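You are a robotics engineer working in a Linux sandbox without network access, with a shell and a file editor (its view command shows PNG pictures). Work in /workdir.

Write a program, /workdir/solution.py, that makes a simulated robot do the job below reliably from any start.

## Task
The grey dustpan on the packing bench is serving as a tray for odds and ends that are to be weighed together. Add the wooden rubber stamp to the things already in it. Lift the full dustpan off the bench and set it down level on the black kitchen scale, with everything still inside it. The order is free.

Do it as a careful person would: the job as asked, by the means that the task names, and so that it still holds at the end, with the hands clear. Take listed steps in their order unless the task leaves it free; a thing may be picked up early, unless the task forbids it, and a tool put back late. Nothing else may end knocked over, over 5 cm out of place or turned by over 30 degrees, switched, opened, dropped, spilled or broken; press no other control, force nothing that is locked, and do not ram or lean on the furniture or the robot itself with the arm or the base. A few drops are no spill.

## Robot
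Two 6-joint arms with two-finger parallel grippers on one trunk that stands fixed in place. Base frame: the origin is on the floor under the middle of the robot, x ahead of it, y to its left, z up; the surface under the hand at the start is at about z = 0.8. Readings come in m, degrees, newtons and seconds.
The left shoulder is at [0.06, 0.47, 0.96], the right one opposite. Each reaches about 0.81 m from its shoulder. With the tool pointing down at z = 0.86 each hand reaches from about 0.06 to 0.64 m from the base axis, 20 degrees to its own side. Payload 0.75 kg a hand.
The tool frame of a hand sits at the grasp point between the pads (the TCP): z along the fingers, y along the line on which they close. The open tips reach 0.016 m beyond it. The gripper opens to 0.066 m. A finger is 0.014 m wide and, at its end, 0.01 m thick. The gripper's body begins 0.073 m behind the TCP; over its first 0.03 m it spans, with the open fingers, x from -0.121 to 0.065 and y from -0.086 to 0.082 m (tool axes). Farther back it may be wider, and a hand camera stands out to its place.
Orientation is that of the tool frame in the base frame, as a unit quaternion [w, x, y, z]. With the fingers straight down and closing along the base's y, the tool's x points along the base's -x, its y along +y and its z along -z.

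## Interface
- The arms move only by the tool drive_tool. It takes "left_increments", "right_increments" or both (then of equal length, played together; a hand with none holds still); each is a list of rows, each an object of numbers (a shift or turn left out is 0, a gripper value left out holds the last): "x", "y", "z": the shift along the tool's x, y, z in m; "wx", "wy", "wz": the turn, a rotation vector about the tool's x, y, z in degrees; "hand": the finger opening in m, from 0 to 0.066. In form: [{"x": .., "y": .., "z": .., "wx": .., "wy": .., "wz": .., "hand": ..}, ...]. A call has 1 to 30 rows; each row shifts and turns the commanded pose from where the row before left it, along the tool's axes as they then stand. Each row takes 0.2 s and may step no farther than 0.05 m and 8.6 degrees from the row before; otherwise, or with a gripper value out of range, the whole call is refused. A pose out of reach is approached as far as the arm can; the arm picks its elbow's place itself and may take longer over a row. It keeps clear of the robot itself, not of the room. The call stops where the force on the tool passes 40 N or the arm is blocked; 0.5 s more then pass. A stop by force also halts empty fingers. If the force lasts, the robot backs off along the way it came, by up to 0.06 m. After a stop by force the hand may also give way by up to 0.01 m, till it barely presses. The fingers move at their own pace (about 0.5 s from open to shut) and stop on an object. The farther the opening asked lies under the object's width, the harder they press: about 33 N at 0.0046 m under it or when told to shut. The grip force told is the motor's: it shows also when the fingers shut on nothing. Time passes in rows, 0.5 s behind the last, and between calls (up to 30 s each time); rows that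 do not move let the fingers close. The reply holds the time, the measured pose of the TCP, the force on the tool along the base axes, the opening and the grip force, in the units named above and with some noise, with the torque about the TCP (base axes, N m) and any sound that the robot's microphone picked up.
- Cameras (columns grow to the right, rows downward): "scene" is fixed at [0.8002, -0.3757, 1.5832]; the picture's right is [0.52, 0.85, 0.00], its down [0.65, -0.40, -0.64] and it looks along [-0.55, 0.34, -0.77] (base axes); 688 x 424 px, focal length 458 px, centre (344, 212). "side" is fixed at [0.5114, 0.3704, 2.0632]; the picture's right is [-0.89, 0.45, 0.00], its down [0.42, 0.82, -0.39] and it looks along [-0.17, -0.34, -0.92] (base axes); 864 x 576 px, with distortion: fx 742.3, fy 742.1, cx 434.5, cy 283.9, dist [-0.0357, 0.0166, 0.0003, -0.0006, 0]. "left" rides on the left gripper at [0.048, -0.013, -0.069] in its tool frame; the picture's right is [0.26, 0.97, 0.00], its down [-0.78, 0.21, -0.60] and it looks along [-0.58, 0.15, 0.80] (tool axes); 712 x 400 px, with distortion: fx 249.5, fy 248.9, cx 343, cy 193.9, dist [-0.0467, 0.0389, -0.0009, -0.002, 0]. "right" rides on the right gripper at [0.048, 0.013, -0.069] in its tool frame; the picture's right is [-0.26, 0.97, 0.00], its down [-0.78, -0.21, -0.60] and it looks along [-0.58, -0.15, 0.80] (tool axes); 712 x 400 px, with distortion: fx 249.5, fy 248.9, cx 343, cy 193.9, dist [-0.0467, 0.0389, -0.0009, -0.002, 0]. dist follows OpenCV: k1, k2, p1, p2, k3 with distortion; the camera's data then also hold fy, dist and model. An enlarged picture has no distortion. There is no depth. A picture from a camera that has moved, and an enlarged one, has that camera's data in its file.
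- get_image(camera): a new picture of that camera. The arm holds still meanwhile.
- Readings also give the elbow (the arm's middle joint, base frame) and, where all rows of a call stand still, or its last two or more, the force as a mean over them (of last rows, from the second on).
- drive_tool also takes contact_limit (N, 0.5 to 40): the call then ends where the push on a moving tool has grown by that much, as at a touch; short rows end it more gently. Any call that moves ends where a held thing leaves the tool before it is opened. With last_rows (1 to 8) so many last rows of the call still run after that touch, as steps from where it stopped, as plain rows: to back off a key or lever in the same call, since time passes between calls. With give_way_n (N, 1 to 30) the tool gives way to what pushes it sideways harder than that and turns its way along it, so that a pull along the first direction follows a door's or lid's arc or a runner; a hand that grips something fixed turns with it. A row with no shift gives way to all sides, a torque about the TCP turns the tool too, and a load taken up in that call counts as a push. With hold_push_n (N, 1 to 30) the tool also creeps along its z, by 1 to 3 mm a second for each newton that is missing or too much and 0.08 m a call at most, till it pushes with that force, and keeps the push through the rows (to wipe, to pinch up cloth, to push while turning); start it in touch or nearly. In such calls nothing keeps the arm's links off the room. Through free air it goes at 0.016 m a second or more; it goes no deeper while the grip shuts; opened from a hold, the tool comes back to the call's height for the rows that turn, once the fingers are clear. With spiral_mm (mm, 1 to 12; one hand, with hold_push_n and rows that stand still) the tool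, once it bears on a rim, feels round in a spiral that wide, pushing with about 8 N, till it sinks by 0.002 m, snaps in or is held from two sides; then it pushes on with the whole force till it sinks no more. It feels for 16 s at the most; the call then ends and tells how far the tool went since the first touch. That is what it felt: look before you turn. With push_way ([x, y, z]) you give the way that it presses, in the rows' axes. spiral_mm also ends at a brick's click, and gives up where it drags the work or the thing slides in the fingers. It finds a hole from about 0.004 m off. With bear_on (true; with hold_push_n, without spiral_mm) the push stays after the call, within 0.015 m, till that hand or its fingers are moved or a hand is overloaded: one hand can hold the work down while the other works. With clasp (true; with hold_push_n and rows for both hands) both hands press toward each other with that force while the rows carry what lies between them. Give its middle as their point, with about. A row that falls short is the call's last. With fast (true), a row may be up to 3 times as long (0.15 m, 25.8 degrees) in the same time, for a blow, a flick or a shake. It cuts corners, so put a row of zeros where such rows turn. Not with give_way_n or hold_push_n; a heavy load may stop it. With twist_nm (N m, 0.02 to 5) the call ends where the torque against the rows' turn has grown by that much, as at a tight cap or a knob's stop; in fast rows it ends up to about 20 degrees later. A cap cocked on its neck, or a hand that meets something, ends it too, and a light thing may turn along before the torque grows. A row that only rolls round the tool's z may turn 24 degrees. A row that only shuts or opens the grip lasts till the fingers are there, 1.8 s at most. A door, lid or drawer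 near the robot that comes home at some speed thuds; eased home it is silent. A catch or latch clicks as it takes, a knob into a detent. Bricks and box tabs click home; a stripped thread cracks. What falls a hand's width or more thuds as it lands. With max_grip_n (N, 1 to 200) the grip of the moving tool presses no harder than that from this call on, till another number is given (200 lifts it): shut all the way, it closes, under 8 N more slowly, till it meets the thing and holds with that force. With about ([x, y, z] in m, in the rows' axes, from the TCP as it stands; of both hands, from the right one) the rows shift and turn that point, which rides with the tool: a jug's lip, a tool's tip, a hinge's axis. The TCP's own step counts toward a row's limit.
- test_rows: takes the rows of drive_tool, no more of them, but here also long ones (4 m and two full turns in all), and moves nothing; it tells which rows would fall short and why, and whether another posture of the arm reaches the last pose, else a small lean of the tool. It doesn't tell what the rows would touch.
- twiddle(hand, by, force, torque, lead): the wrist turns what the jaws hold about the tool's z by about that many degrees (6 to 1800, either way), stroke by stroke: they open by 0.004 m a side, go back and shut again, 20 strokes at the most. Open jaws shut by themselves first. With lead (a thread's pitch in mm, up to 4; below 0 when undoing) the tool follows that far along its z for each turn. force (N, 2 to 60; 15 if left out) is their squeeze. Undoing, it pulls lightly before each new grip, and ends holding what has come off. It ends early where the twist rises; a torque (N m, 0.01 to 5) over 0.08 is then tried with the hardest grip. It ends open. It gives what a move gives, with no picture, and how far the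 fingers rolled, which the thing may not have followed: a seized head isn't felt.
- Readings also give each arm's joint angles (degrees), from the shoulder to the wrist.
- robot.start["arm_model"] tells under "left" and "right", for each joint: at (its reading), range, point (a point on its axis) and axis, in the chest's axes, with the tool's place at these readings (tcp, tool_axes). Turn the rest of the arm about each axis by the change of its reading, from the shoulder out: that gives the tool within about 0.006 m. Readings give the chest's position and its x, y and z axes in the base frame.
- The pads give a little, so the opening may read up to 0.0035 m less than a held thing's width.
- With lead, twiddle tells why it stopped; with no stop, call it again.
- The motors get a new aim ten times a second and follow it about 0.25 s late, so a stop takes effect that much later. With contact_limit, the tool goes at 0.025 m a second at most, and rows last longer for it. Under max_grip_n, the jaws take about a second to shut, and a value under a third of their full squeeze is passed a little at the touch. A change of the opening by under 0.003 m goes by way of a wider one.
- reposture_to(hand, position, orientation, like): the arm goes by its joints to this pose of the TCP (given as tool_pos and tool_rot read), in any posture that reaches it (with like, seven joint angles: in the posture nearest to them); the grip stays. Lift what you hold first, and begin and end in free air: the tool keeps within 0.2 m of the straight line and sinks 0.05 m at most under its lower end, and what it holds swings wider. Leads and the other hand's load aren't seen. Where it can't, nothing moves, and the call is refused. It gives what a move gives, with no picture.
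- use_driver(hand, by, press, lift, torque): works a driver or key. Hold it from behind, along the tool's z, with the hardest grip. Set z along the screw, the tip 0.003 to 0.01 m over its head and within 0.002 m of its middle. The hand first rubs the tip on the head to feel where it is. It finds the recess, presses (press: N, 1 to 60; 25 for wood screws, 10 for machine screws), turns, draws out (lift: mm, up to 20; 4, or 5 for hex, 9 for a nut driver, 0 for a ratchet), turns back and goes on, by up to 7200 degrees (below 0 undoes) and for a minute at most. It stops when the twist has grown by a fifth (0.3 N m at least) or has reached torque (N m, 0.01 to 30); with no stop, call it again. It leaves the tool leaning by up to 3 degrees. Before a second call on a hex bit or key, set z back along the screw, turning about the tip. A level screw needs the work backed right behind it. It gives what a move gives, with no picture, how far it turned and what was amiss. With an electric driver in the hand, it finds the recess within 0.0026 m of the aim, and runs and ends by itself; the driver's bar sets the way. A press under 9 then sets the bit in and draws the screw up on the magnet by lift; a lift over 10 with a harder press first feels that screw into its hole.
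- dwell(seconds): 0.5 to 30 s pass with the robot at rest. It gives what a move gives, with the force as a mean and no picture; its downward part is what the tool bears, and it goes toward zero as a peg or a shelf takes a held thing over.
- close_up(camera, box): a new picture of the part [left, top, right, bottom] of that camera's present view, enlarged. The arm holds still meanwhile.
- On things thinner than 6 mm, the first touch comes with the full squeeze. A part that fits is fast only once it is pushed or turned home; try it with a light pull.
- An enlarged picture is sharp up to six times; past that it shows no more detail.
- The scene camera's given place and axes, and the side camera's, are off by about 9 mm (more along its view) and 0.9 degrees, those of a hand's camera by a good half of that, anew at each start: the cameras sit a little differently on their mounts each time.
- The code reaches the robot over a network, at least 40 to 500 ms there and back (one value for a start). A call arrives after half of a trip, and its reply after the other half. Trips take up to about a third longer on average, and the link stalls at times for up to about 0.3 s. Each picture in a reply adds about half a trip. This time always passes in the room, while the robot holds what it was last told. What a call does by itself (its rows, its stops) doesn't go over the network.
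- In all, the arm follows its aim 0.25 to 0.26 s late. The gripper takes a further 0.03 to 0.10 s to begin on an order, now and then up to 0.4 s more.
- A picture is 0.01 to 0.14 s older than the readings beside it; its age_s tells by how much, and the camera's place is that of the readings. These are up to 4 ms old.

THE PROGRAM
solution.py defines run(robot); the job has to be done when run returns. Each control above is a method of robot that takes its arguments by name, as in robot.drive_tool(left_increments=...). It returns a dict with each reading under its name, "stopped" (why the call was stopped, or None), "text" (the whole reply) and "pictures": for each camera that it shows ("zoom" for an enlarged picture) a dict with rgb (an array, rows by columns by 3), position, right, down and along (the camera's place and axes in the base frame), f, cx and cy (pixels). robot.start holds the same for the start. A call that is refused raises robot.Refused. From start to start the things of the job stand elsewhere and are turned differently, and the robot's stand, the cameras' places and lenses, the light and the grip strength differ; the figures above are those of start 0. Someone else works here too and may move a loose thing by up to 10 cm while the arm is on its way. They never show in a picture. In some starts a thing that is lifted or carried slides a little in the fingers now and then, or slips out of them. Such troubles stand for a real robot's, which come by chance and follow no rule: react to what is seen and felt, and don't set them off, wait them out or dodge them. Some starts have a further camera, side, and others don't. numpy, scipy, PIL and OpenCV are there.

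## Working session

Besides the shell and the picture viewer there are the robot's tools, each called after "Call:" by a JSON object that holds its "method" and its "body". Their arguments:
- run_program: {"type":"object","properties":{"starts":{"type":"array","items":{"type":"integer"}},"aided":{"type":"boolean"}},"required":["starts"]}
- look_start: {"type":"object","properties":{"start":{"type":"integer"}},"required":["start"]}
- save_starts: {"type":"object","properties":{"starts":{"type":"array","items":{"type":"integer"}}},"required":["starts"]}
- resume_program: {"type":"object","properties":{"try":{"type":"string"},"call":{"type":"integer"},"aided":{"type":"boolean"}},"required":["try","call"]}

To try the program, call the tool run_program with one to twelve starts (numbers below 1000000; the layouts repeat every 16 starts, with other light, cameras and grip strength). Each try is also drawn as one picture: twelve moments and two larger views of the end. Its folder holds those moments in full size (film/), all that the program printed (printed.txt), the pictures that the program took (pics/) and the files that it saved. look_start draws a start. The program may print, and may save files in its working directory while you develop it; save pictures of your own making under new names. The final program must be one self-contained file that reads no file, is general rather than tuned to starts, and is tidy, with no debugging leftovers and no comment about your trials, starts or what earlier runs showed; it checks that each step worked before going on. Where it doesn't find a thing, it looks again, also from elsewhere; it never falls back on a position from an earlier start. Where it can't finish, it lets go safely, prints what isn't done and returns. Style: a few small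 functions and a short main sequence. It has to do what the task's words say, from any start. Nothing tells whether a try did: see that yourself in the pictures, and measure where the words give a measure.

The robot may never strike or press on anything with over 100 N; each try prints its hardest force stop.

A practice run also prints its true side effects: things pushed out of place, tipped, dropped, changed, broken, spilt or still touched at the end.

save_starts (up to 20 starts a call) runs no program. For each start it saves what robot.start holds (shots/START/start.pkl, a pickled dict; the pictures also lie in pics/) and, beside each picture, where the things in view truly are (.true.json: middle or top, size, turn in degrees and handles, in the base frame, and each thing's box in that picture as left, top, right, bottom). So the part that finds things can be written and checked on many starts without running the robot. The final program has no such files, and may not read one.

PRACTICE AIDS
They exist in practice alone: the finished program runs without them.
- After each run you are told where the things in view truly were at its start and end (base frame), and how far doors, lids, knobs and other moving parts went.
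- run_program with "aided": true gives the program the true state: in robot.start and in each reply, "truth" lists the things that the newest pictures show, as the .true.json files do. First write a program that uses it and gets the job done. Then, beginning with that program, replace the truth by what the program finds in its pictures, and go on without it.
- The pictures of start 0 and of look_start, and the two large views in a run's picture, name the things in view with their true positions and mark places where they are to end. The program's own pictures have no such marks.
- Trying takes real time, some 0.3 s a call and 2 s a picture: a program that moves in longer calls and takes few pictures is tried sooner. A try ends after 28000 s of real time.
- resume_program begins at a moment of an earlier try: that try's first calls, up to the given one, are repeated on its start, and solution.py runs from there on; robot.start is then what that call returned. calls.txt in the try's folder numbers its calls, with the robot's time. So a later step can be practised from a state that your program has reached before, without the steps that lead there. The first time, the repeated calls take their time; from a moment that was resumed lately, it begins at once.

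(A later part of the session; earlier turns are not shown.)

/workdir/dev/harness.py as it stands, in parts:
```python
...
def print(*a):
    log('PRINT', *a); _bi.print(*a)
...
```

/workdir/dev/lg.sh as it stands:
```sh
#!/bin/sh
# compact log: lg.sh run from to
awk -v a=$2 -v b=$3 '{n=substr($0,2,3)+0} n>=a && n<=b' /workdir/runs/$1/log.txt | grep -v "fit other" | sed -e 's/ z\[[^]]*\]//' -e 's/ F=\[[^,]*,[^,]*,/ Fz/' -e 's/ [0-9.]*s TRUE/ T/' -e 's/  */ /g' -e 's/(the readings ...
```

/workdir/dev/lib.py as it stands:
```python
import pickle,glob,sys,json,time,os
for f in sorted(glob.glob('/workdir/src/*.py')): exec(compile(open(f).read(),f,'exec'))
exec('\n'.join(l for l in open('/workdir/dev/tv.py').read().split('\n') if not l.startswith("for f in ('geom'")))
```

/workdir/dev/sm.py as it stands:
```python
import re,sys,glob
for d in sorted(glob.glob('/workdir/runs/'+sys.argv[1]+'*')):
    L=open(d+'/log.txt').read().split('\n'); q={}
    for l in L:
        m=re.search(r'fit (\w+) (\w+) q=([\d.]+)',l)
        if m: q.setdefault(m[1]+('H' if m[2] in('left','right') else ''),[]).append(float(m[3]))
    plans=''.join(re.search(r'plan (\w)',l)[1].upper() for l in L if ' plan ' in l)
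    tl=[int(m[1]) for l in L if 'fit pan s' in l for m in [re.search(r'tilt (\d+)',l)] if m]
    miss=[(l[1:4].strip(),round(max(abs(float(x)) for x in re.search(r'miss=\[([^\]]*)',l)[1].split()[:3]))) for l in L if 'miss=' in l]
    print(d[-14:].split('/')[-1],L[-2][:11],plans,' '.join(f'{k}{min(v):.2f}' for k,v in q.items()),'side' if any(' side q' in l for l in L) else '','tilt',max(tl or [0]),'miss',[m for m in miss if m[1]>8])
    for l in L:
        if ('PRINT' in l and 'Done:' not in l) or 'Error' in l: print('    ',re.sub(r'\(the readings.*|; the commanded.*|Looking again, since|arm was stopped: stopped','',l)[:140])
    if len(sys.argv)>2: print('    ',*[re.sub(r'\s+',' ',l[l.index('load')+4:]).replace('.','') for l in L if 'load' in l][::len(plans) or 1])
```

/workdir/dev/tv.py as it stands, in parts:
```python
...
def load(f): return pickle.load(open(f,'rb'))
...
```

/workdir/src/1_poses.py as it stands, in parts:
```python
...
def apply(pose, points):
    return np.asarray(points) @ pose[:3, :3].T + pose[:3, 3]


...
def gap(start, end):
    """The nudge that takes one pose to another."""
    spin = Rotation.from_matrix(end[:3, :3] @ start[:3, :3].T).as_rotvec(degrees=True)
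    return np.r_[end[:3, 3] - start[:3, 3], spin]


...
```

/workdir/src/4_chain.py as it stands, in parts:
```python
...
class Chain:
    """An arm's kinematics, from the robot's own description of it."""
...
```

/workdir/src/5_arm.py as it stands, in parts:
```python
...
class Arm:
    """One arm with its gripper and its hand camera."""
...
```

Call:
{"method": "run_program", "body": {"starts": [15,18,25,32,39,44,46,5], "aided": true}}

```text
start 15: the program ran to its end; ended at 470 s after 221 calls; force stops 4, the hardest at 40 N; side effects: none; picture: runs/013_start15/film.png
truly, at the start (base frame, m): rubber stamp middle [0.428, -0.045, 0.839], turned -38.0 degrees; dustpan top [0.4, 0.187, 0.805], turned 0.0 degrees; dustpan middle [0.362, 0.187, 0.832], turned 0.0 degrees; kitchen scale pan top [0.375, -0.232, 0.824], turned 0.0 degrees; kitchen scale middle [0.375, -0.25, 0.812], turned 0.0 degrees; empty tape core middle [0.4, 0.247, 0.828], turned -90.0 degrees; marker pen middle [0.425, 0.137, 0.813], turned -90.0 degrees; kitchen scale tare button middle [0.453, -0.356, 0.825], slid to -0.0 (shut 0.0, open 0.002); this way up label middle [0.548, -0.103, 0.801], turned -90.0 degrees; packing slip middle [0.56, -0.262, 0.8]; fragile label middle [0.548, 0.003, 0.801], turned -90.0 degrees; label backing sheet middle [0.585, -0.05, 0.8], turned -90.0 degrees; checked label middle [0.621, -0.103, 0.801], turned -90.0 degrees; heavy label middle [0.621, 0.003, 0.801], turned -90.0 degrees; packing slip middle [0.56, -0.425, 0.8]; sponge middle [0.57, 0.39, 0.816]
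truly, at the end (base frame, m): rubber stamp middle [0.363, -0.224, 0.867], turned -101.0 degrees; dustpan top [0.375, -0.201, 0.829], turned -1.0 degrees; dustpan middle [0.337, -0.2, 0.856], turned -1.0 degrees; kitchen scale pan top [0.375, -0.232, 0.824], turned 0.0 degrees; kitchen scale tare button middle [0.453, -0.356, 0.825], slid to -0.0 (shut 0.0, open 0.002); marker pen middle [0.386, -0.249, 0.836], turned -97.0 degrees; kitchen scale middle [0.375, -0.25, 0.812], turned 0.0 degrees
truly, parts that move: kitchen scale tare button slides from 0 (shut) to 2 (open) mm: -0 at the start, -0 to -0 on the way, -0 at the end
Looking again, since the right arm was stopped: stopped in row 3 (right hand): the force on the tool passed its limit at 40 N (the readings are from after the stop); the commanded pose is now the measured one.
Looking again, since the right arm was stopped: stopped in row 2 (right hand): the force on the tool passed its limit at 40 N (the readings are from after the stop); the commanded pose is now the measured one.
Looking again, since the right arm was stopped: stopped in row 3 (right hand): the force on the tool passed its limit at 40 N (the readings are from after the stop); the commanded pose is now the measured one.
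Looking again, since the right arm was stopped: stopped in row 3 (right hand): the force on the tool passed its limit at 40 N (the readings are from after the stop); the commanded pose is now the measured one.
Done: the dustpan is on the scale, with the stamp in it.

start 18: the program ran to its end; ended at 162 s after 83 calls; force stops 0; side effects: none; picture: runs/013_start18/film.png
truly, at the start (base frame, m): rubber stamp middle [0.421, -0.145, 0.839], turned -156.0 degrees; dustpan top [0.45, 0.087, 0.805], turned 0.0 degrees; dustpan middle [0.412, 0.087, 0.832], turned 0.0 degrees; kitchen scale pan top [0.425, -0.332, 0.824], turned 0.0 degrees; empty tape core middle [0.45, 0.147, 0.828], turned -90.0 degrees; marker pen middle [0.475, 0.037, 0.813], turned -90.0 degrees; kitchen scale middle [0.425, -0.35, 0.812], turned 0.0 degrees; this way up label middle [0.598, -0.203, 0.801], turned -90.0 degrees; fragile label middle [0.598, -0.097, 0.801], turned -90.0 degrees; kitchen scale tare button middle [0.503, -0.456, 0.825], slid to -0.0 (shut 0.0, open 0.002); label backing sheet middle [0.635, -0.15, 0.8], turned -90.0 degrees
truly, at the end (base frame, m): rubber stamp middle [0.416, -0.328, 0.867], turned -80.0 degrees; dustpan top [0.429, -0.304, 0.829], turned -2.0 degrees; dustpan middle [0.392, -0.302, 0.856], turned -2.0 degrees; kitchen scale pan top [0.425, -0.332, 0.824], turned 0.0 degrees; marker pen middle [0.45, -0.354, 0.836], turned -91.0 degrees; kitchen scale middle [0.425, -0.35, 0.812], turned 0.0 degrees; kitchen scale tare button middle [0.503, -0.456, 0.825], slid to -0.0 (shut 0.0, open 0.002); empty tape core middle [0.431, -0.244, 0.852], turned -92.0 degrees
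truly, parts that move: kitchen scale tare button slides from 0 (shut) to 2 (open) mm: -0 at the start, -0 to -0 on the way, -0 at the end; top desk pedestal drawer slides from 0 (shut) to 455 (open) mm: 0 at the start, 0 to 0 on the way, 0 at the end
Done: the dustpan is on the scale, with the stamp in it.

start 25: the program ran to its end; ended at 679 s after 349 calls; force stops 7, the hardest at 40 N; side effects: none; picture: runs/013_start25/film.png
truly, at the start (base frame, m): rubber stamp middle [0.459, -0.071, 0.839], turned -13.0 degrees; dustpan top [0.45, 0.137, 0.805], turned 0.0 degrees; dustpan middle [0.412, 0.137, 0.832], turned 0.0 degrees; kitchen scale pan top [0.425, -0.282, 0.824], turned 0.0 degrees; kitchen scale middle [0.425, -0.3, 0.812], turned 0.0 degrees; kitchen scale tare button middle [0.503, -0.406, 0.825], slid to -0.0 (shut 0.0, open 0.002); packing slip middle [0.61, -0.312, 0.8]; this way up label middle [0.598, -0.153, 0.801], turned -90.0 degrees; empty tape core middle [0.45, 0.198, 0.828], turned -90.0 degrees; marker pen middle [0.475, 0.087, 0.813], turned -90.0 degrees; label backing sheet middle [0.635, -0.1, 0.8], turned -90.0 degrees; fragile label middle [0.598, -0.047, 0.801], turned -90.0 degrees; checked label middle [0.671, -0.153, 0.801], turned -90.0 degrees; packing slip middle [0.61, -0.475, 0.8]; heavy label middle [0.671, -0.047, 0.801], turned -90.0 degrees
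truly, at the end (base frame, m): rubber stamp middle [0.41, -0.296, 0.867], turned -92.0 degrees; dustpan top [0.419, -0.259, 0.829], turned 1.0 degrees; dustpan middle [0.381, -0.259, 0.856], turned 1.0 degrees; kitchen scale pan top [0.425, -0.282, 0.824], turned 0.0 degrees; marker pen middle [0.441, -0.309, 0.837], turned -93.0 degrees; kitchen scale middle [0.425, -0.3, 0.812], turned 0.0 degrees; kitchen scale tare button middle [0.503, -0.406, 0.825], slid to -0.0 (shut 0.0, open 0.002); empty tape core middle [0.413, -0.202, 0.852], turned -94.0 degrees
truly, parts that move: kitchen scale tare button slides from 0 (shut) to 2 (open) mm: -0 at the start, -0 to -0 on the way, -0 at the end
Looking again, since the right arm was stopped: stopped in row 3 (right hand): the force on the tool passed its limit at 40 N (the readings are from after the stop); the commanded pose is now the measured one.
Looking again, since the right arm was stopped: stopped in row 4 (right hand): the force on the tool passed its limit at 40 N (the readings are from after the stop); the commanded pose is now the measured one.
Looking again, since the right arm was stopped: stopped in row 4 (right hand): the force on the tool passed its limit at 40 N (the readings are from after the stop); the commanded pose is now the measured one.
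Looking again, since the right arm was stopped: stopped in row 2 (right hand): the force on the tool passed its limit at 40 N (the readings are from after the stop); the commanded pose is now the measured one.
Looking again, since the right arm was stopped: stopped in row 4 (right hand): the force on the tool passed its limit at 40 N (the readings are from after the stop); the commanded pose is now the measured one.
Looking again, since the right arm was stopped: stopped in row 1 (right hand): the force on the tool passed its limit at 40 N (the readings are from after the stop); the commanded pose is now the measured one.
Looking again, since the right arm was stopped: stopped in row 4 (right hand): the force on the tool passed its limit at 40 N (the readings are from after the stop); the commanded pose is now the measured one.
Looking again, since the right arm was stopped: stopped in row 1 (right hand): the held thing left the tool; the commanded pose is now the measured one.
Done: the dustpan is on the scale, with the stamp in it.

start 32: the program ran to its end; ended at 290 s after 128 calls; force stops 0; side effects: none; picture: runs/013_start32/film.png
truly, at the start (base frame, m): rubber stamp middle [0.363, -0.114, 0.839], turned -146.0 degrees; dustpan top [0.4, 0.137, 0.805], turned 0.0 degrees; dustpan middle [0.362, 0.137, 0.832], turned 0.0 degrees; kitchen scale pan top [0.375, -0.282, 0.824], turned 0.0 degrees; kitchen scale middle [0.375, -0.3, 0.812], turned 0.0 degrees; empty tape core middle [0.4, 0.197, 0.828], turned -90.0 degrees; marker pen middle [0.425, 0.087, 0.813], turned -90.0 degrees; this way up label middle [0.548, -0.153, 0.801], turned -90.0 degrees; kitchen scale tare button middle [0.453, -0.406, 0.825], slid to -0.0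 (shut 0.0, open 0.002); fragile label middle [0.548, -0.047, 0.801], turned -90.0 degrees; packing slip middle [0.56, -0.312, 0.8]; label backing sheet middle [0.585, -0.1, 0.8], turned -90.0 degrees; checked label middle [0.621, -0.153, 0.801], turned -90.0 degrees; heavy label middle [0.621, -0.047, 0.801], turned -90.0 degrees; sponge middle [0.57, 0.34, 0.816]; packing slip middle [0.56, -0.475, 0.8]
truly, at the end (base frame, m): rubber stamp middle [0.36, -0.277, 0.867], turned -87.0 degrees; dustpan top [0.379, -0.253, 0.829], turned 1.0 degrees; dustpan middle [0.341, -0.253, 0.856], turned 1.0 degrees; kitchen scale pan top [0.375, -0.282, 0.824], turned 0.0 degrees; marker pen middle [0.394, -0.302, 0.836], turned -90.0 degrees; kitchen scale tare button middle [0.453, -0.406, 0.825], slid to -0.0 (shut 0.0, open 0.002); kitchen scale middle [0.375, -0.3, 0.812], turned 0.0 degrees; empty tape core middle [0.377, -0.191, 0.852], turned -94.0 degrees
truly, parts that move: kitchen scale tare button slides from 0 (shut) to 2 (open) mm: -0 at the start, -0 to -0 on the way, -0 at the end
Done: the dustpan is on the scale, with the stamp in it.

start 39: the program ran to its end; ended at 175 s after 91 calls; force stops 0; side effects: none; picture: runs/013_start39/film.png
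truly, at the start (base frame, m): rubber stamp middle [0.437, -0.103, 0.839], turned 53.0 degrees; dustpan top [0.4, 0.137, 0.805], turned 0.0 degrees; dustpan middle [0.362, 0.137, 0.832], turned 0.0 degrees; kitchen scale pan top [0.375, -0.282, 0.824], turned 0.0 degrees; marker pen middle [0.425, 0.087, 0.813], turned -90.0 degrees; empty tape core middle [0.4, 0.197, 0.828], turned -90.0 degrees; kitchen scale middle [0.375, -0.3, 0.812], turned 0.0 degrees; kitchen scale tare button middle [0.453, -0.406, 0.825], slid to -0.0 (shut 0.0, open 0.002); fragile label middle [0.548, -0.047, 0.801], turned -90.0 degrees; this way up label middle [0.548, -0.153, 0.801], turned -90.0 degrees; packing slip middle [0.56, -0.312, 0.8]; label backing sheet middle [0.585, -0.1, 0.8], turned -90.0 degrees; heavy label middle [0.621, -0.047, 0.801], turned -90.0 degrees; checked label middle [0.621, -0.153, 0.801], turned -90.0 degrees; sponge middle [0.57, 0.34, 0.816]; spare tape roll middle [0.705, 0.11, 0.824], turned -90.0 degrees
truly, at the end (base frame, m): rubber stamp middle [0.372, -0.281, 0.867], turned 101.0 degrees; dustpan top [0.38, -0.248, 0.829], turned 0.0 degrees; dustpan middle [0.342, -0.248, 0.856], turned 0.0 degrees; kitchen scale pan top [0.375, -0.282, 0.824], turned 0.0 degrees; kitchen scale tare button middle [0.453, -0.406, 0.825], slid to -0.0 (shut 0.0, open 0.002); marker pen middle [0.405, -0.298, 0.837], turned -90.0 degrees; kitchen scale middle [0.375, -0.3, 0.812], turned 0.0 degrees; empty tape core middle [0.38, -0.188, 0.852], turned -90.0 degrees
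truly, parts that move: kitchen scale tare button slides from 0 (shut) to 2 (open) mm: -0 at the start, -0 to -0 on the way, -0 at the end
Done: the dustpan is on the scale, with the stamp in it.

start 44: the program ran to its end; ended at 155 s after 85 calls; force stops 0; side effects: none; picture: runs/013_start44/film.png
truly, at the start (base frame, m): rubber stamp middle [0.481, -0.05, 0.839], turned -86.0 degrees; dustpan top [0.4, 0.137, 0.805], turned 0.0 degrees; dustpan middle [0.362, 0.137, 0.832], turned 0.0 degrees; kitchen scale pan top [0.375, -0.282, 0.824], turned 0.0 degrees; empty tape core middle [0.4, 0.198, 0.828], turned -90.0 degrees; marker pen middle [0.425, 0.087, 0.813], turned -90.0 degrees; kitchen scale middle [0.375, -0.3, 0.812], turned 0.0 degrees; this way up label middle [0.548, -0.153, 0.801], turned -90.0 degrees; fragile label middle [0.548, -0.047, 0.801], turned -90.0 degrees; kitchen scale tare button middle [0.453, -0.406, 0.825], slid to -0.0 (shut 0.0, open 0.002); sponge middle [0.57, 0.34, 0.816]; label backing sheet middle [0.585, -0.1, 0.8], turned -90.0 degrees; packing slip middle [0.56, -0.312, 0.8]; checked label middle [0.621, -0.153, 0.801], turned -90.0 degrees; heavy label middle [0.621, -0.047, 0.801], turned -90.0 degrees
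truly, at the end (base frame, m): rubber stamp middle [0.356, -0.277, 0.867], turned -101.0 degrees; dustpan top [0.376, -0.251, 0.829], turned -1.0 degrees; dustpan middle [0.338, -0.25, 0.856], turned -1.0 degrees; kitchen scale pan top [0.375, -0.282, 0.824], turned 0.0 degrees; marker pen middle [0.392, -0.301, 0.836], turned -90.0 degrees; kitchen scale tare button middle [0.453, -0.406, 0.825], slid to -0.0 (shut 0.0, open 0.002); kitchen scale middle [0.375, -0.3, 0.812], turned 0.0 degrees; empty tape core middle [0.376, -0.191, 0.852], turned -91.0 degrees
truly, parts that move: kitchen scale tare button slides from 0 (shut) to 2 (open) mm: -0 at the start, -0 to -0 on the way, -0 at the end
Done: the dustpan is on the scale, with the stamp in it.

start 46: the program ran to its end; ended at 152 s after 84 calls; force stops 0; side effects: none; picture: runs/013_start46/film.png
truly, at the start (base frame, m): rubber stamp middle [0.427, -0.045, 0.839], turned -162.0 degrees; dustpan top [0.4, 0.137, 0.805], turned 0.0 degrees; dustpan middle [0.362, 0.137, 0.832], turned 0.0 degrees; kitchen scale pan top [0.375, -0.282, 0.824], turned 0.0 degrees; marker pen middle [0.425, 0.087, 0.813], turned -90.0 degrees; empty tape core middle [0.4, 0.197, 0.828], turned -90.0 degrees; kitchen scale middle [0.375, -0.3, 0.812], turned 0.0 degrees; this way up label middle [0.548, -0.153, 0.801], turned -90.0 degrees; kitchen scale tare button middle [0.453, -0.406, 0.825], slid to -0.0 (shut 0.0, open 0.002); fragile label middle [0.548, -0.047, 0.801], turned -90.0 degrees; label backing sheet middle [0.585, -0.1, 0.8], turned -90.0 degrees; packing slip middle [0.56, -0.312, 0.8]; checked label middle [0.621, -0.153, 0.801], turned -90.0 degrees; heavy label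 middle [0.621, -0.047, 0.801], turned -90.0 degrees
truly, at the end (base frame, m): rubber stamp middle [0.366, -0.286, 0.867], turned -86.0 degrees; dustpan top [0.378, -0.254, 0.829], turned 0.0 degrees; dustpan middle [0.34, -0.255, 0.856], turned 0.0 degrees; kitchen scale pan top [0.375, -0.282, 0.824], turned 0.0 degrees; marker pen middle [0.404, -0.304, 0.837], turned -89.0 degrees; kitchen scale tare button middle [0.453, -0.406, 0.825], slid to -0.0 (shut 0.0, open 0.002); kitchen scale middle [0.375, -0.3, 0.812], turned 0.0 degrees; empty tape core middle [0.378, -0.194, 0.852], turned -89.0 degrees
truly, parts that move: kitchen scale tare button slides from 0 (shut) to 2 (open) mm: -0 at the start, -0 to -0 on the way, -0 at the end
Done: the dustpan is on the scale, with the stamp in it.

start 5: the program ran to its end; ended at 263 s after 148 calls; force stops 0; side effects: none; picture: runs/013_start5/film.png
truly, at the start (base frame, m): rubber stamp middle [0.454, 0.021, 0.839], turned -12.0 degrees; dustpan top [0.45, 0.187, 0.805], turned 0.0 degrees; dustpan middle [0.412, 0.187, 0.832], turned 0.0 degrees; kitchen scale pan top [0.425, -0.232, 0.824], turned 0.0 degrees; empty tape core middle [0.45, 0.247, 0.828], turned -90.0 degrees; marker pen middle [0.475, 0.137, 0.813], turned -90.0 degrees; kitchen scale middle [0.425, -0.25, 0.812], turned 0.0 degrees; kitchen scale tare button middle [0.503, -0.356, 0.825], slid to -0.0 (shut 0.0, open 0.002); this way up label middle [0.598, -0.103, 0.801], turned -90.0 degrees; fragile label middle [0.598, 0.003, 0.801], turned -90.0 degrees; sponge middle [0.62, 0.39, 0.816]; packing slip middle [0.61, -0.262, 0.8]; label backing sheet middle [0.635, -0.05, 0.8], turned -90.0 degrees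; checked label middle [0.671, -0.103, 0.801], turned -90.0 degrees; heavy label middle [0.671, 0.003, 0.801], turned -90.0 degrees; spare tape roll middle [0.755, 0.16, 0.824], turned -90.0 degrees
truly, at the end (base frame, m): rubber stamp middle [0.399, -0.216, 0.867], turned -107.0 degrees; dustpan top [0.421, -0.202, 0.829], turned 0.0 degrees; dustpan middle [0.384, -0.201, 0.856], turned 0.0 degrees; kitchen scale pan top [0.425, -0.232, 0.824], turned 0.0 degrees; marker pen middle [0.43, -0.25, 0.836], turned -98.0 degrees; kitchen scale tare button middle [0.503, -0.356, 0.825], slid to -0.0 (shut 0.0, open 0.002); kitchen scale middle [0.425, -0.25, 0.812], turned 0.0 degrees
truly, parts that move: kitchen scale tare button slides from 0 (shut) to 2 (open) mm: -0 at the start, -0 to -0 on the way, -0 at the end; top desk pedestal drawer slides from 0 (shut) to 455 (open) mm: 0 at the start, 0 to 0 on the way, 0 at the end
Looking again, since the right arm was stopped: stopped in row 1 (right hand): the held thing left the tool; the commanded pose is now the measured one.
Done: the dustpan is on the scale, with the stamp in it.
```

```bash
cd /workdir; python3 dev/sm.py 013 x | grep -v "force on the tool"; grep -B3 STOPPED runs/013_start15/log.txt | grep -v "fit other" | cut -c1-150 | head -8;  grep -B3 STOPPED runs/013_start25/log.txt | grep -v "fit other" | cut -c1-150 | head -10; grep " plan " runs/013_start[12]5/log.txt | cut -c14-130 | sed -n '2,4p;9,10p'
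```

```text
013_start15 [221 454.7] LRRRRR pan0.21 scale0.71 stamp0.24 otherH0.83 stampH0.65 panH0.61  tilt 1 miss []
      [ 9 54 0 0 0 0 0 0 0 0 0 0]  [ 9 23 0 0 0 0 0 0 0 0 0 0]
013_start18 [ 83 155.9] RR pan0.62 scale0.68 stamp0.27 otherH0.83 stampH0.64 panH0.61  tilt 5 miss []
      [10 50 0 0 0 0 0 0 0 0 0 0]  [10 33 0 0 0 0 0 0 0 0 0 0]
013_start25 [349 673.5] LRRRRRRRRR pan0.59 scale0.68 stamp0.30 otherH0.83 stampH0.61 panH0.57  tilt 4 miss []
     [293 575.8] PRINT  the right  in row 1 (right hand): the held thing left the tool
      [12 56 0 0 0 0 0 0 0 0 0 0]  [ 9 58 0 0 0 0 0 0 0 0 0 0]
013_start32 [128 277.6] LLR pan0.33 scale0.49 stamp0.40 otherH0.86 stampH0.65 panH0.59 side tilt 3 miss []
      [ 9 84 0 0 0 0 0 0 0 0 0 0]  [ 9 25 0 0 0 0 0 0 0 0 0 0]
013_start39 [ 91 170.6] LR pan0.71 scale0.33 stamp0.30 otherH0.78 stampH0.66 panH0.62  tilt 1 miss []
      [10 43 0 0 0 0 0 0 0 0 0 0]  [ 8 38 1 0 0 0 0 0 0 0 0 0]
013_start44 [ 85 149.6] RR pan0.64 scale0.74 stamp0.42 otherH0.83 stampH0.66 panH0.61  tilt 2 miss []
      [ 8 63 0 0 0 0 0 0 0 0 0 0]  [10 27 0 0 0 0 0 0 0 0 0 0]
013_start46 [ 84 147.8] LR pan0.66 scale0.49 stamp0.24 otherH0.89 stampH0.66 panH0.61  tilt 1 miss []
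      [10 21 0 0 0 0 0 0 0 0 0 0]  [ 7 31 0 0 0 0 0 0 0 0 0 0]
013_start5 [148 258.0] LLRR pan0.66 scale0.70 stamp0.30 otherH0.87 stampH0.66 panH0.61  tilt 4 miss []
     [ 99 176.9] PRINT  the right  in row 1 (right hand): the held thing left the tool
      [12 64 0 0 0 0 0 0 0 0 0 0]  [12 37 0 0 0 0 0 0 0 0 0 0]
[ 65 136.8]   fit pan scene q=0.66 (402 182 836 | -0.1 0.1 2.3) d[0 4 7 1 0 1] 0.3s TRUE top[0.401, 0.195, 0.868] yaw 2.0 tilt 1 z[0.857, 0.931] h[0.2
[ 66 136.8]   fit scale scene q=0.73 (379 -268 785 | -1.7 0.3 0.3) d[-2  1 -2  0  0  0] 0.9s TRUE yaw 0.0 tilt 0 z[0.8, 0.824] c[0.375, -0.25, 0.812]
[ 66 136.8]   fit scale scene q=0.73 (380 -269 787 | -1.8 0.3 0.4) d[0 0 0 0 0 0] 0.4s TRUE yaw 0.0 tilt 0 z[0.8, 0.824] c[0.375, -0.25, 0.812]
[ 67 141.8] STOPPED stopped in row 3 (right hand): the force on the tool passed its limit at 40 N (the readings are from after the stop); the commande
--
[ 91 194.9]   fit pan scene q=0.65 (402 169 774 | -1.2 0.0 4.2) d[2 3 0 0 0 2] 0.4s TRUE top[0.401, 0.184, 0.806] yaw 4.0 tilt 1 z[0.798, 0.866] h[0.2
[ 92 194.9]   fit scale scene q=0.72 (380 -269 786 | -1.9 0.6 0.5) d[-1  1 -2  0  1  0] 1.4s TRUE yaw 0.0 tilt 0 z[0.8, 0.824] c[0.375, -0.25, 0.812]
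[ 92 194.9]   fit scale scene q=0.73 (380 -269 787 | -1.9 0.3 0.4) d[0 1 0 0 0 0] 0.7s TRUE yaw 0.0 tilt 0 z[0.8, 0.824] c[0.375, -0.25, 0.812]
[ 57 115.2]   fit pan scene q=0.76 (421 140 798 | -0.3 1.1 -1.6) d[-2  1  0  0  0  0] 0.4s TRUE top[0.449, 0.139, 0.806] yaw 0.0 tilt 1 z[0.799, 0.866
[ 58 115.2]   fit scale scene q=0.82 (396 -291 808 | 0.4 0.7 -1.9) d[1 0 0 0 0 0] 1.1s TRUE yaw 0.0 tilt 0 z[0.8, 0.824] c[0.425, -0.3, 0.812]
[ 58 115.2]   fit scale scene q=0.82 (396 -291 808 | 0.4 0.7 -1.9) d[1 0 0 0 0 0] 0.5s TRUE yaw 0.0 tilt 0 z[0.8, 0.824] c[0.425, -0.3, 0.812]
[ 61 123.0] STOPPED stopped in row 3 (right hand): the force on the tool passed its limit at 40 N (the readings are from after the stop); the commande
--
[ 89 178.2]   fit pan scene q=0.76 (417 135 798 | -0.3 1.2 -2.5) d[-1  0  0  0  0 -1] 0.3s TRUE top[0.445, 0.133, 0.805] yaw -1.0 tilt 0 z[0.8, 0.864]
[ 90 178.2]   fit scale scene q=0.81 (397 -290 809 | 0.4 0.7 -1.9) d[2 0 1 0 0 0] 0.9s TRUE yaw 0.0 tilt 0 z[0.8, 0.824] c[0.425, -0.3, 0.812]
[ 90 178.2]   fit scale scene q=0.81 (397 -291 808 | 0.4 0.7 -1.9) d[2 0 0 0 0 0] 0.4s TRUE yaw 0.0 tilt 0 z[0.8, 0.824] c[0.425, -0.3, 0.812]
[ 92 184.5] STOPPED stopped in row 4 (right hand): the force on the tool passed its limit at 40 N (the readings are from after the stop); the commande
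--
t15/log.txt:[ 47  94.1] plan right tool (335 106 825 | 19.6 -19.6 88.5) -> (307 -271 849 | 19.7 -19.6 88.8) place (38
t15/log.txt:[ 78 156.7] plan right tool (336 97 825 | 20.2 -19.3 91.0) -> (307 -271 849 | 19.7 -19.6 88.7) place (387
t15/log.txt:[108 224.1] plan right tool (337 92 825 | 16.5 -15.2 93.6) -> (307 -271 849 | 15.7 -15.7 89.2) place (387
t25/log.txt:[ 75 142.3] plan right tool (337 98 825 | 19.2 -19.8 86.8) -> (309 -288 849 | 19.3 -19.8 86.9) place (390
t25/log.txt:[104 198.9] plan right tool (334 93 825 | 15.3 -15.9 86.7) -> (309 -288 849 | 15.4 -15.8 87.5) place (390
```

```bash
cd /workdir; python3 - <<'E'
exec(open('/workdir/dev/lib.py').read())
np.set_printoptions(precision=1,suppress=True,linewidth=200)
for d,a,b in (('013_start15',58,69),('013_start25',52,63)):
    J,st=load(f'runs/{d}/moves.pkl'); ch=Chain(st,'right'); arm=Arm(type('R',(),dict(start=load('shots/'+d.split('start')[1]+'/start.pkl'))),'right')
    for j in J:
        if a<=j['call']<=b: print(j['call'],j['n'],'p',j['pose'][:3,3]*1e3,'cmd-p',gap(j['pose'],j['cmd'])[:3]*1e3,'q',j['q'],'F',j['F'],'slack %.0f'%(1e3*(arm.length-norm(apply(j['pose'],arm.wrist)-arm.shoulder))))
E
```

```text
58 7 p [323.3 153.4 815.7] cmd-p [-3.8  0.7 -4.1] q [ 63.9  67.5  27.   12.   63.1 -29.5] F [-12.9, -26.3, 4.2] slack 5
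59 1 p [322.2 154.1 816. ] cmd-p [-2.7  0.  -4.4] q [ 64.1  67.4  27.1  12.1  62.9 -28.5] F [-1.8, -4.3, 6.8] slack 6
62 5 p [318.1 146.5 832.2] cmd-p [ 1.4  7.7 34.4] q [ 64.1  68.   22.1  11.3  70.3 -27.2] F [6.9, 13.9, -8.6] slack 3
63 4 p [322.  153.8 889.3] cmd-p [ 0.7  6.  16.5] q [ 64.1  67.4  13.3  10.9  75.6 -25.5] F [-0.6, -4.2, -2.9] slack 0
64 2 p [321.6 156.  874.2] cmd-p [ 1.6  4.8 13.3] q [ 64.1  68.   14.9  11.3  73.5 -26.2] F [-5.9, -11.3, -1.3] slack 0
67 14 p [318.5 139.8 828.6] cmd-p [  -6.  -136.8   47.9] q [ 63.6  64.2  30.5  12.5  66.2 -28.8] F [-16.0, -34.4, -3.0] slack 8
68 18 p [320.7 143.3 818.2] cmd-p [  -8.2 -140.3   58.3] q [ 63.7  65.4  30.1  12.2  64.3 -29.3] F [-0.3, -2.4, 5.4] slack 8
52 1 p [372.4 101.9 814.6] cmd-p [-6.7  0.9 -6.9] q [ 57.4  58.3  45.5  15.7  55.4 -41.8] F [-14.8, -24.9, 5.6] slack 27
53 1 p [372.7 102.5 814.3] cmd-p [-9.4 -1.1 -9.2] q [ 57.5  58.1  46.1  15.7  54.5 -41.8] F [14.2, 18.3, 9.8] slack 28
54 1 p [372.4 102.4 814.3] cmd-p [-11.8  -2.9 -11.4] q [ 57.5  58.   46.2  15.8  54.6 -41.9] F [7.4, 8.4, 6.8] slack 28
55 1 p [370.3 101.2 814.7] cmd-p [-12.1  -3.6 -14.1] q [ 57.5  58.   46.   16.1  55.5 -42. ] F [0.9, -0.5, 7.5] slack 28
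56 1 p [368.5 101.4 815.2] cmd-p [-10.3  -3.8 -14.6] q [ 57.5  58.   46.1  16.5  55.7 -42.2] F [7.5, 8.8, 9.7] slack 28
59 5 p [360.7  91.6 824.2] cmd-p [-1.1  7.3 31.4] q [ 57.6  57.8  43.7  15.2  62.8 -40.4] F [0.3, -1.0, -10.4] slack 24
60 4 p [361.6  95.8 836.3] cmd-p [ 5.4 10.7 65.8] q [ 57.7  57.6  41.9  15.3  63.9 -39. ] F [14.8, 24.3, -18.8] slack 21
61 3 p [363.1  97.1 839.2] cmd-p [ 8.9 11.5 97.5] q [ 57.7  57.5  41.5  15.2  63.9 -38.7] F [-7.1, -12.5, -1.5] slack 21
62 18 p [365.6  99.3 818.5] cmd-p [  6.4   9.3 118.2] q [ 57.7  58.9  43.   15.4  60.1 -39.8] F [2.0, 3.8, 4.5] slack 23
```

```bash
cd /workdir && wc -l src/*.py dev/harness.py && cat build.sh && cat src/0_head.py src/1_poses.py src/2_shapes.py
```

```text
   19 src/0_head.py
   50 src/1_poses.py
  125 src/2_shapes.py
  149 src/3_vision.py
   39 src/4_chain.py
  112 src/5_arm.py
  189 src/6_find.py
  184 src/7_steps.py
   90 dev/harness.py
  957 total
#!/bin/sh
cd /workdir && cat src/*.py > solution.py && if [ "$1" = dev ]; then cat dev/harness.py >> solution.py; fi; python3 -m py_compile solution.py && wc -l solution.py
"""Put the rubber stamp into the dustpan, then set the dustpan down on the kitchen scale.

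Things are found by fitting the outlines of simple solid models to the edges in the pictures: roughly
in a fixed camera, and exactly, relative to the fingers, in the camera of the hand that takes them.
Lengths are in metres and angles in degrees; poses are 4 x 4 matrices in the base frame.
"""
import itertools

import cv2
import numpy as np
from numpy.linalg import inv, norm
from scipy.spatial import ConvexHull
from scipy.spatial.transform import Rotation


class Setback(Exception):
    """A step did not work out; the robot has to look again before it goes on."""


# ---------------------------------------------------------------- poses

def shift(x=0.0, y=0.0, z=0.0):
    pose = np.eye(4)
    pose[:3, 3] = x, y, z
    return pose


def turn(x=0.0, y=0.0, z=0.0):
    """A turn by a rotation vector in degrees."""
    pose = np.eye(4)
    pose[:3, :3] = Rotation.from_rotvec([x, y, z], degrees=True).as_matrix()
    return pose


def placed(position, axes):
    """The pose with this position and the axes of another pose."""
    pose = axes.copy()
    pose[:3, 3] = position
    return pose


def apply(pose, points):
    return np.asarray(points) @ pose[:3, :3].T + pose[:3, 3]


def nudge(pose, step):
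    """Shift (m) and turn (degrees) a pose about its own origin, along the base axes."""
    return placed(pose[:3, 3] + step[:3], turn(*step[3:]) @ pose)


def gap(start, end):
    """The nudge that takes one pose to another."""
    spin = Rotation.from_matrix(end[:3, :3] @ start[:3, :3].T).as_rotvec(degrees=True)
    return np.r_[end[:3, 3] - start[:3, 3], spin]


def yaw(pose):
    return np.degrees(np.arctan2(pose[1, 0], pose[0, 0]))


def tilt(pose):
    return np.degrees(np.arccos(np.clip(pose[2, 2], -1, 1)))


def level(pose, height):
    """The pose upright at this height."""
    return shift(*pose[:2, 3], height) @ turn(z=yaw(pose))


# ---------------------------------------------------------------- shapes made of convex parts

class Part:
    """A convex solid with sample points along its edges. It looks brighter (contrast 1) or darker (-1)
    than what is around it, or either (0); with contrast None it only hides other parts."""

    def __init__(self, corners, contrast=0, spacing=0.008):
        hull = ConvexHull(corners)
        self.corners, self.planes, self.contrast = hull.points, hull.equations, contrast
        samples = []
        for face, (ends, neighbours) in enumerate(zip(hull.simplices, hull.neighbors)):
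            for k, other in enumerate(neighbours):
                if other > face and self.planes[face, :3] @ self.planes[other, :3] < 0.9999:
                    a, b = hull.points[np.delete(ends, k)]
                    n = int(np.ceil(norm(b - a) / spacing))
                    samples += [[*(a + (b - a) * (i + 0.5) / n), *((b - a) / n), face, other] for i in range(n)]
        samples = np.array(samples)
        self.points, self.steps, self.faces = samples[:, :3], samples[:, 3:6], samples[:, 6:].astype(int)

    def rim(self, eye):
        """Points of the outline seen from the eye, and the outward normals of their planes of sight."""
        facing = self.planes @ [*eye, 1] > 0
        on = facing[self.faces[:, 0]] != facing[self.faces[:, 1]]
        normals = np.cross(self.steps[on], self.points[on] - eye)
        outward = self.planes[self.faces[on], :3].sum(axis=1)
        return self.points[on], normals * np.sign((normals * outward).sum(axis=1, keepdims=True))

    def hides(self, eye, points, depth):
        """Which of the rays from the eye to the points, cut to this share of their length, hit the part."""
        slope = (points - eye) @ self.planes[:, :3].T
        with np.errstate(divide='ignore', invalid='ignore'):
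            meet = -(self.planes @ [*eye, 1]) / slope
        enter = np.where(slope < 0, meet, 0).max(axis=1)
        leave = np.where(slope > 0, meet, np.inf).min(axis=1)
        return enter < np.minimum(leave, depth)


def box(xs, ys, zs):
    return [(x, y, z) for x in xs for y in ys for z in zs]


def rounded_box(half_x, half_y, radius, zs):
    angles = np.radians(np.arange(0, 360, 15) + 7.5)
    return [(np.sign(c) * (half_x - radius) + radius * c, np.sign(s) * (half_y - radius) + radius * s, z)
            for c, s in zip(np.cos(angles), np.sin(angles)) for z in zs]


def lathe(profile, sides=24):
    """A body turned about the z axis from (radius, z) pairs."""
    angles = np.linspace(0, 2 * np.pi, sides, endpoint=False)
    return np.array([(r * np.cos(a), r * np.sin(a), z) for r, z in profile for a in angles])


class Shape:
    """Parts in a frame of their own, and the channel of a picture in which their outline shows.
    Where that channel is a colour, only the outer outline of the whole shows."""

    def __init__(self, parts, channel='light'):
        self.parts, self.channel = parts, channel
        self.corners = np.concatenate([part.corners for part in parts])

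    def outline(self, eye):
        """Visible outline points, the normals of their planes of sight, and their contrasts."""
        depth = 0.99 if self.channel == 'light' else np.inf
        rims = [(i, *part.rim(eye)) for i, part in enumerate(self.parts) if part.contrast is not None]
        owner = np.concatenate([[i] * len(points) for i, points, _ in rims]).astype(int)
        points, normals = (np.concatenate([rim[k] for rim in rims]) for k in (1, 2))
        seen = ~np.any([part.hides(eye, points, depth) & (owner != i) for i, part in enumerate(self.parts)], axis=0)
        return points[seen], normals[seen], np.array([self.parts[i].contrast for i in owner[seen]])


def fingers_shape():
    """The ends of the two wide open fingers, in the tool's frame."""
    parts = []
    for side in (-1, 1):
        y = side * WIDE_OPEN / 2
        tip = box((-0.0017, 0.0077), (y, y + side * 0.002), [0.016])
        root = box((-0.0184, 0.0244), [y + side * 0.0048], [-0.03]) + box((-0.0114, 0.0174), [y + side * 0.0219], [-0.03])
        parts += [Part(tip + root, -1, 0.002), Part(box((-0.03, 0.03), (y, y + side * 0.03), (-0.024, -0.04)), None)]
    return Shape(parts)


def pan_shape():
    """The dustpan. Its origin is under the middle of its floor, with x toward the lip."""
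    back, ridge, half, height = -0.0815, 0.0897, 0.1225, 0.045
    lip = box([ridge], (-0.121, 0.121), (0, 0.0105)) + box([0.1335], (-half, half), (0, 0.001))
    walls = [box((back, -0.032), ys, (0, height)) + box([0.1205], ys, (0, 0.0015)) for ys in ((-half, -0.121), (0.121, half))]
    walls.append(box((back, -0.08), (-half, half), (0, height)))
    handle = lathe([(0.0115, 0), (0.0125, 0.044), (0.0125, 0.09), (0.0105, 0.12), (0.004, 0.129)], 12)
    handle = apply(shift(back, 0, 0.042) @ turn(y=-86), handle)
    floor = box((back, ridge), (-half, half), (0, 0.003))
    return Shape([Part(lip, -1), Part(handle), Part(floor, None)] + [Part(wall) for wall in walls])


def scale_shapes():
    """The scale, and its display and tare button alone. The origin is under the middle; they lie toward -y.
    Parts that are listed more than once count for more."""
    display = Part(box((-0.031, 0.031), (-0.119, -0.095), (SCALE_TOP, SCALE_TOP + 0.0005)), 1, 0.004)
    button = Part(lathe([(0.0095, 0), (0.0095, 0.003)], 16) + [0.078, -0.106, SCALE_TOP], 0, 0.003)
    body = Part(rounded_box(0.12, 0.14, 0.023, (0.006, SCALE_TOP)), -1)
    top = Part(rounded_box(0.119, 0.139, 0.023, (SCALE_TOP - 0.0005, SCALE_TOP)))
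    controls = [display] * 2 + [button] * 3
    return Shape([body, top] + controls), Shape(controls)


def stamp_shape():
    """The stamp. Its origin is the middle of its knob. The block's long sides may bear a label."""
    knob = [(KNOB * np.sin(a), KNOB * np.cos(a)) for a in np.radians(np.arange(8, 125, 14))] + [(0.0065, -0.027)]
    neck = [(0.0065, -0.025), (0.009, -0.0445)]
    top = rounded_box(0.0315, 0.0152, 0.0035, (-0.0445, -0.047))
    ends = [apply(shift(x), rounded_box(0.004, 0.0152, 0.0035, (-0.045, -0.0575))) for x in (-0.0275, 0.0275)]
    middle = box((-0.027, 0.027), (-0.0148, 0.0148), (-0.046, -0.061))
    wooden = [lathe(knob, 20), lathe(neck, 12), top, *ends]
    return Shape([Part(corners, 1, 0.003) for corners in wooden] + [Part(middle, None)], 'wood')


BENCH = 0.8
SCALE_TOP = 0.024
PAN_FLOOR = 0.004
KNOB = 0.0165
KNOB_HEIGHT = 0.061
WIDE_OPEN = 0.066
FINGERS, PAN, STAMP, (SCALE, CONTROLS) = fingers_shape(), pan_shape(), stamp_shape(), scale_shapes()
```

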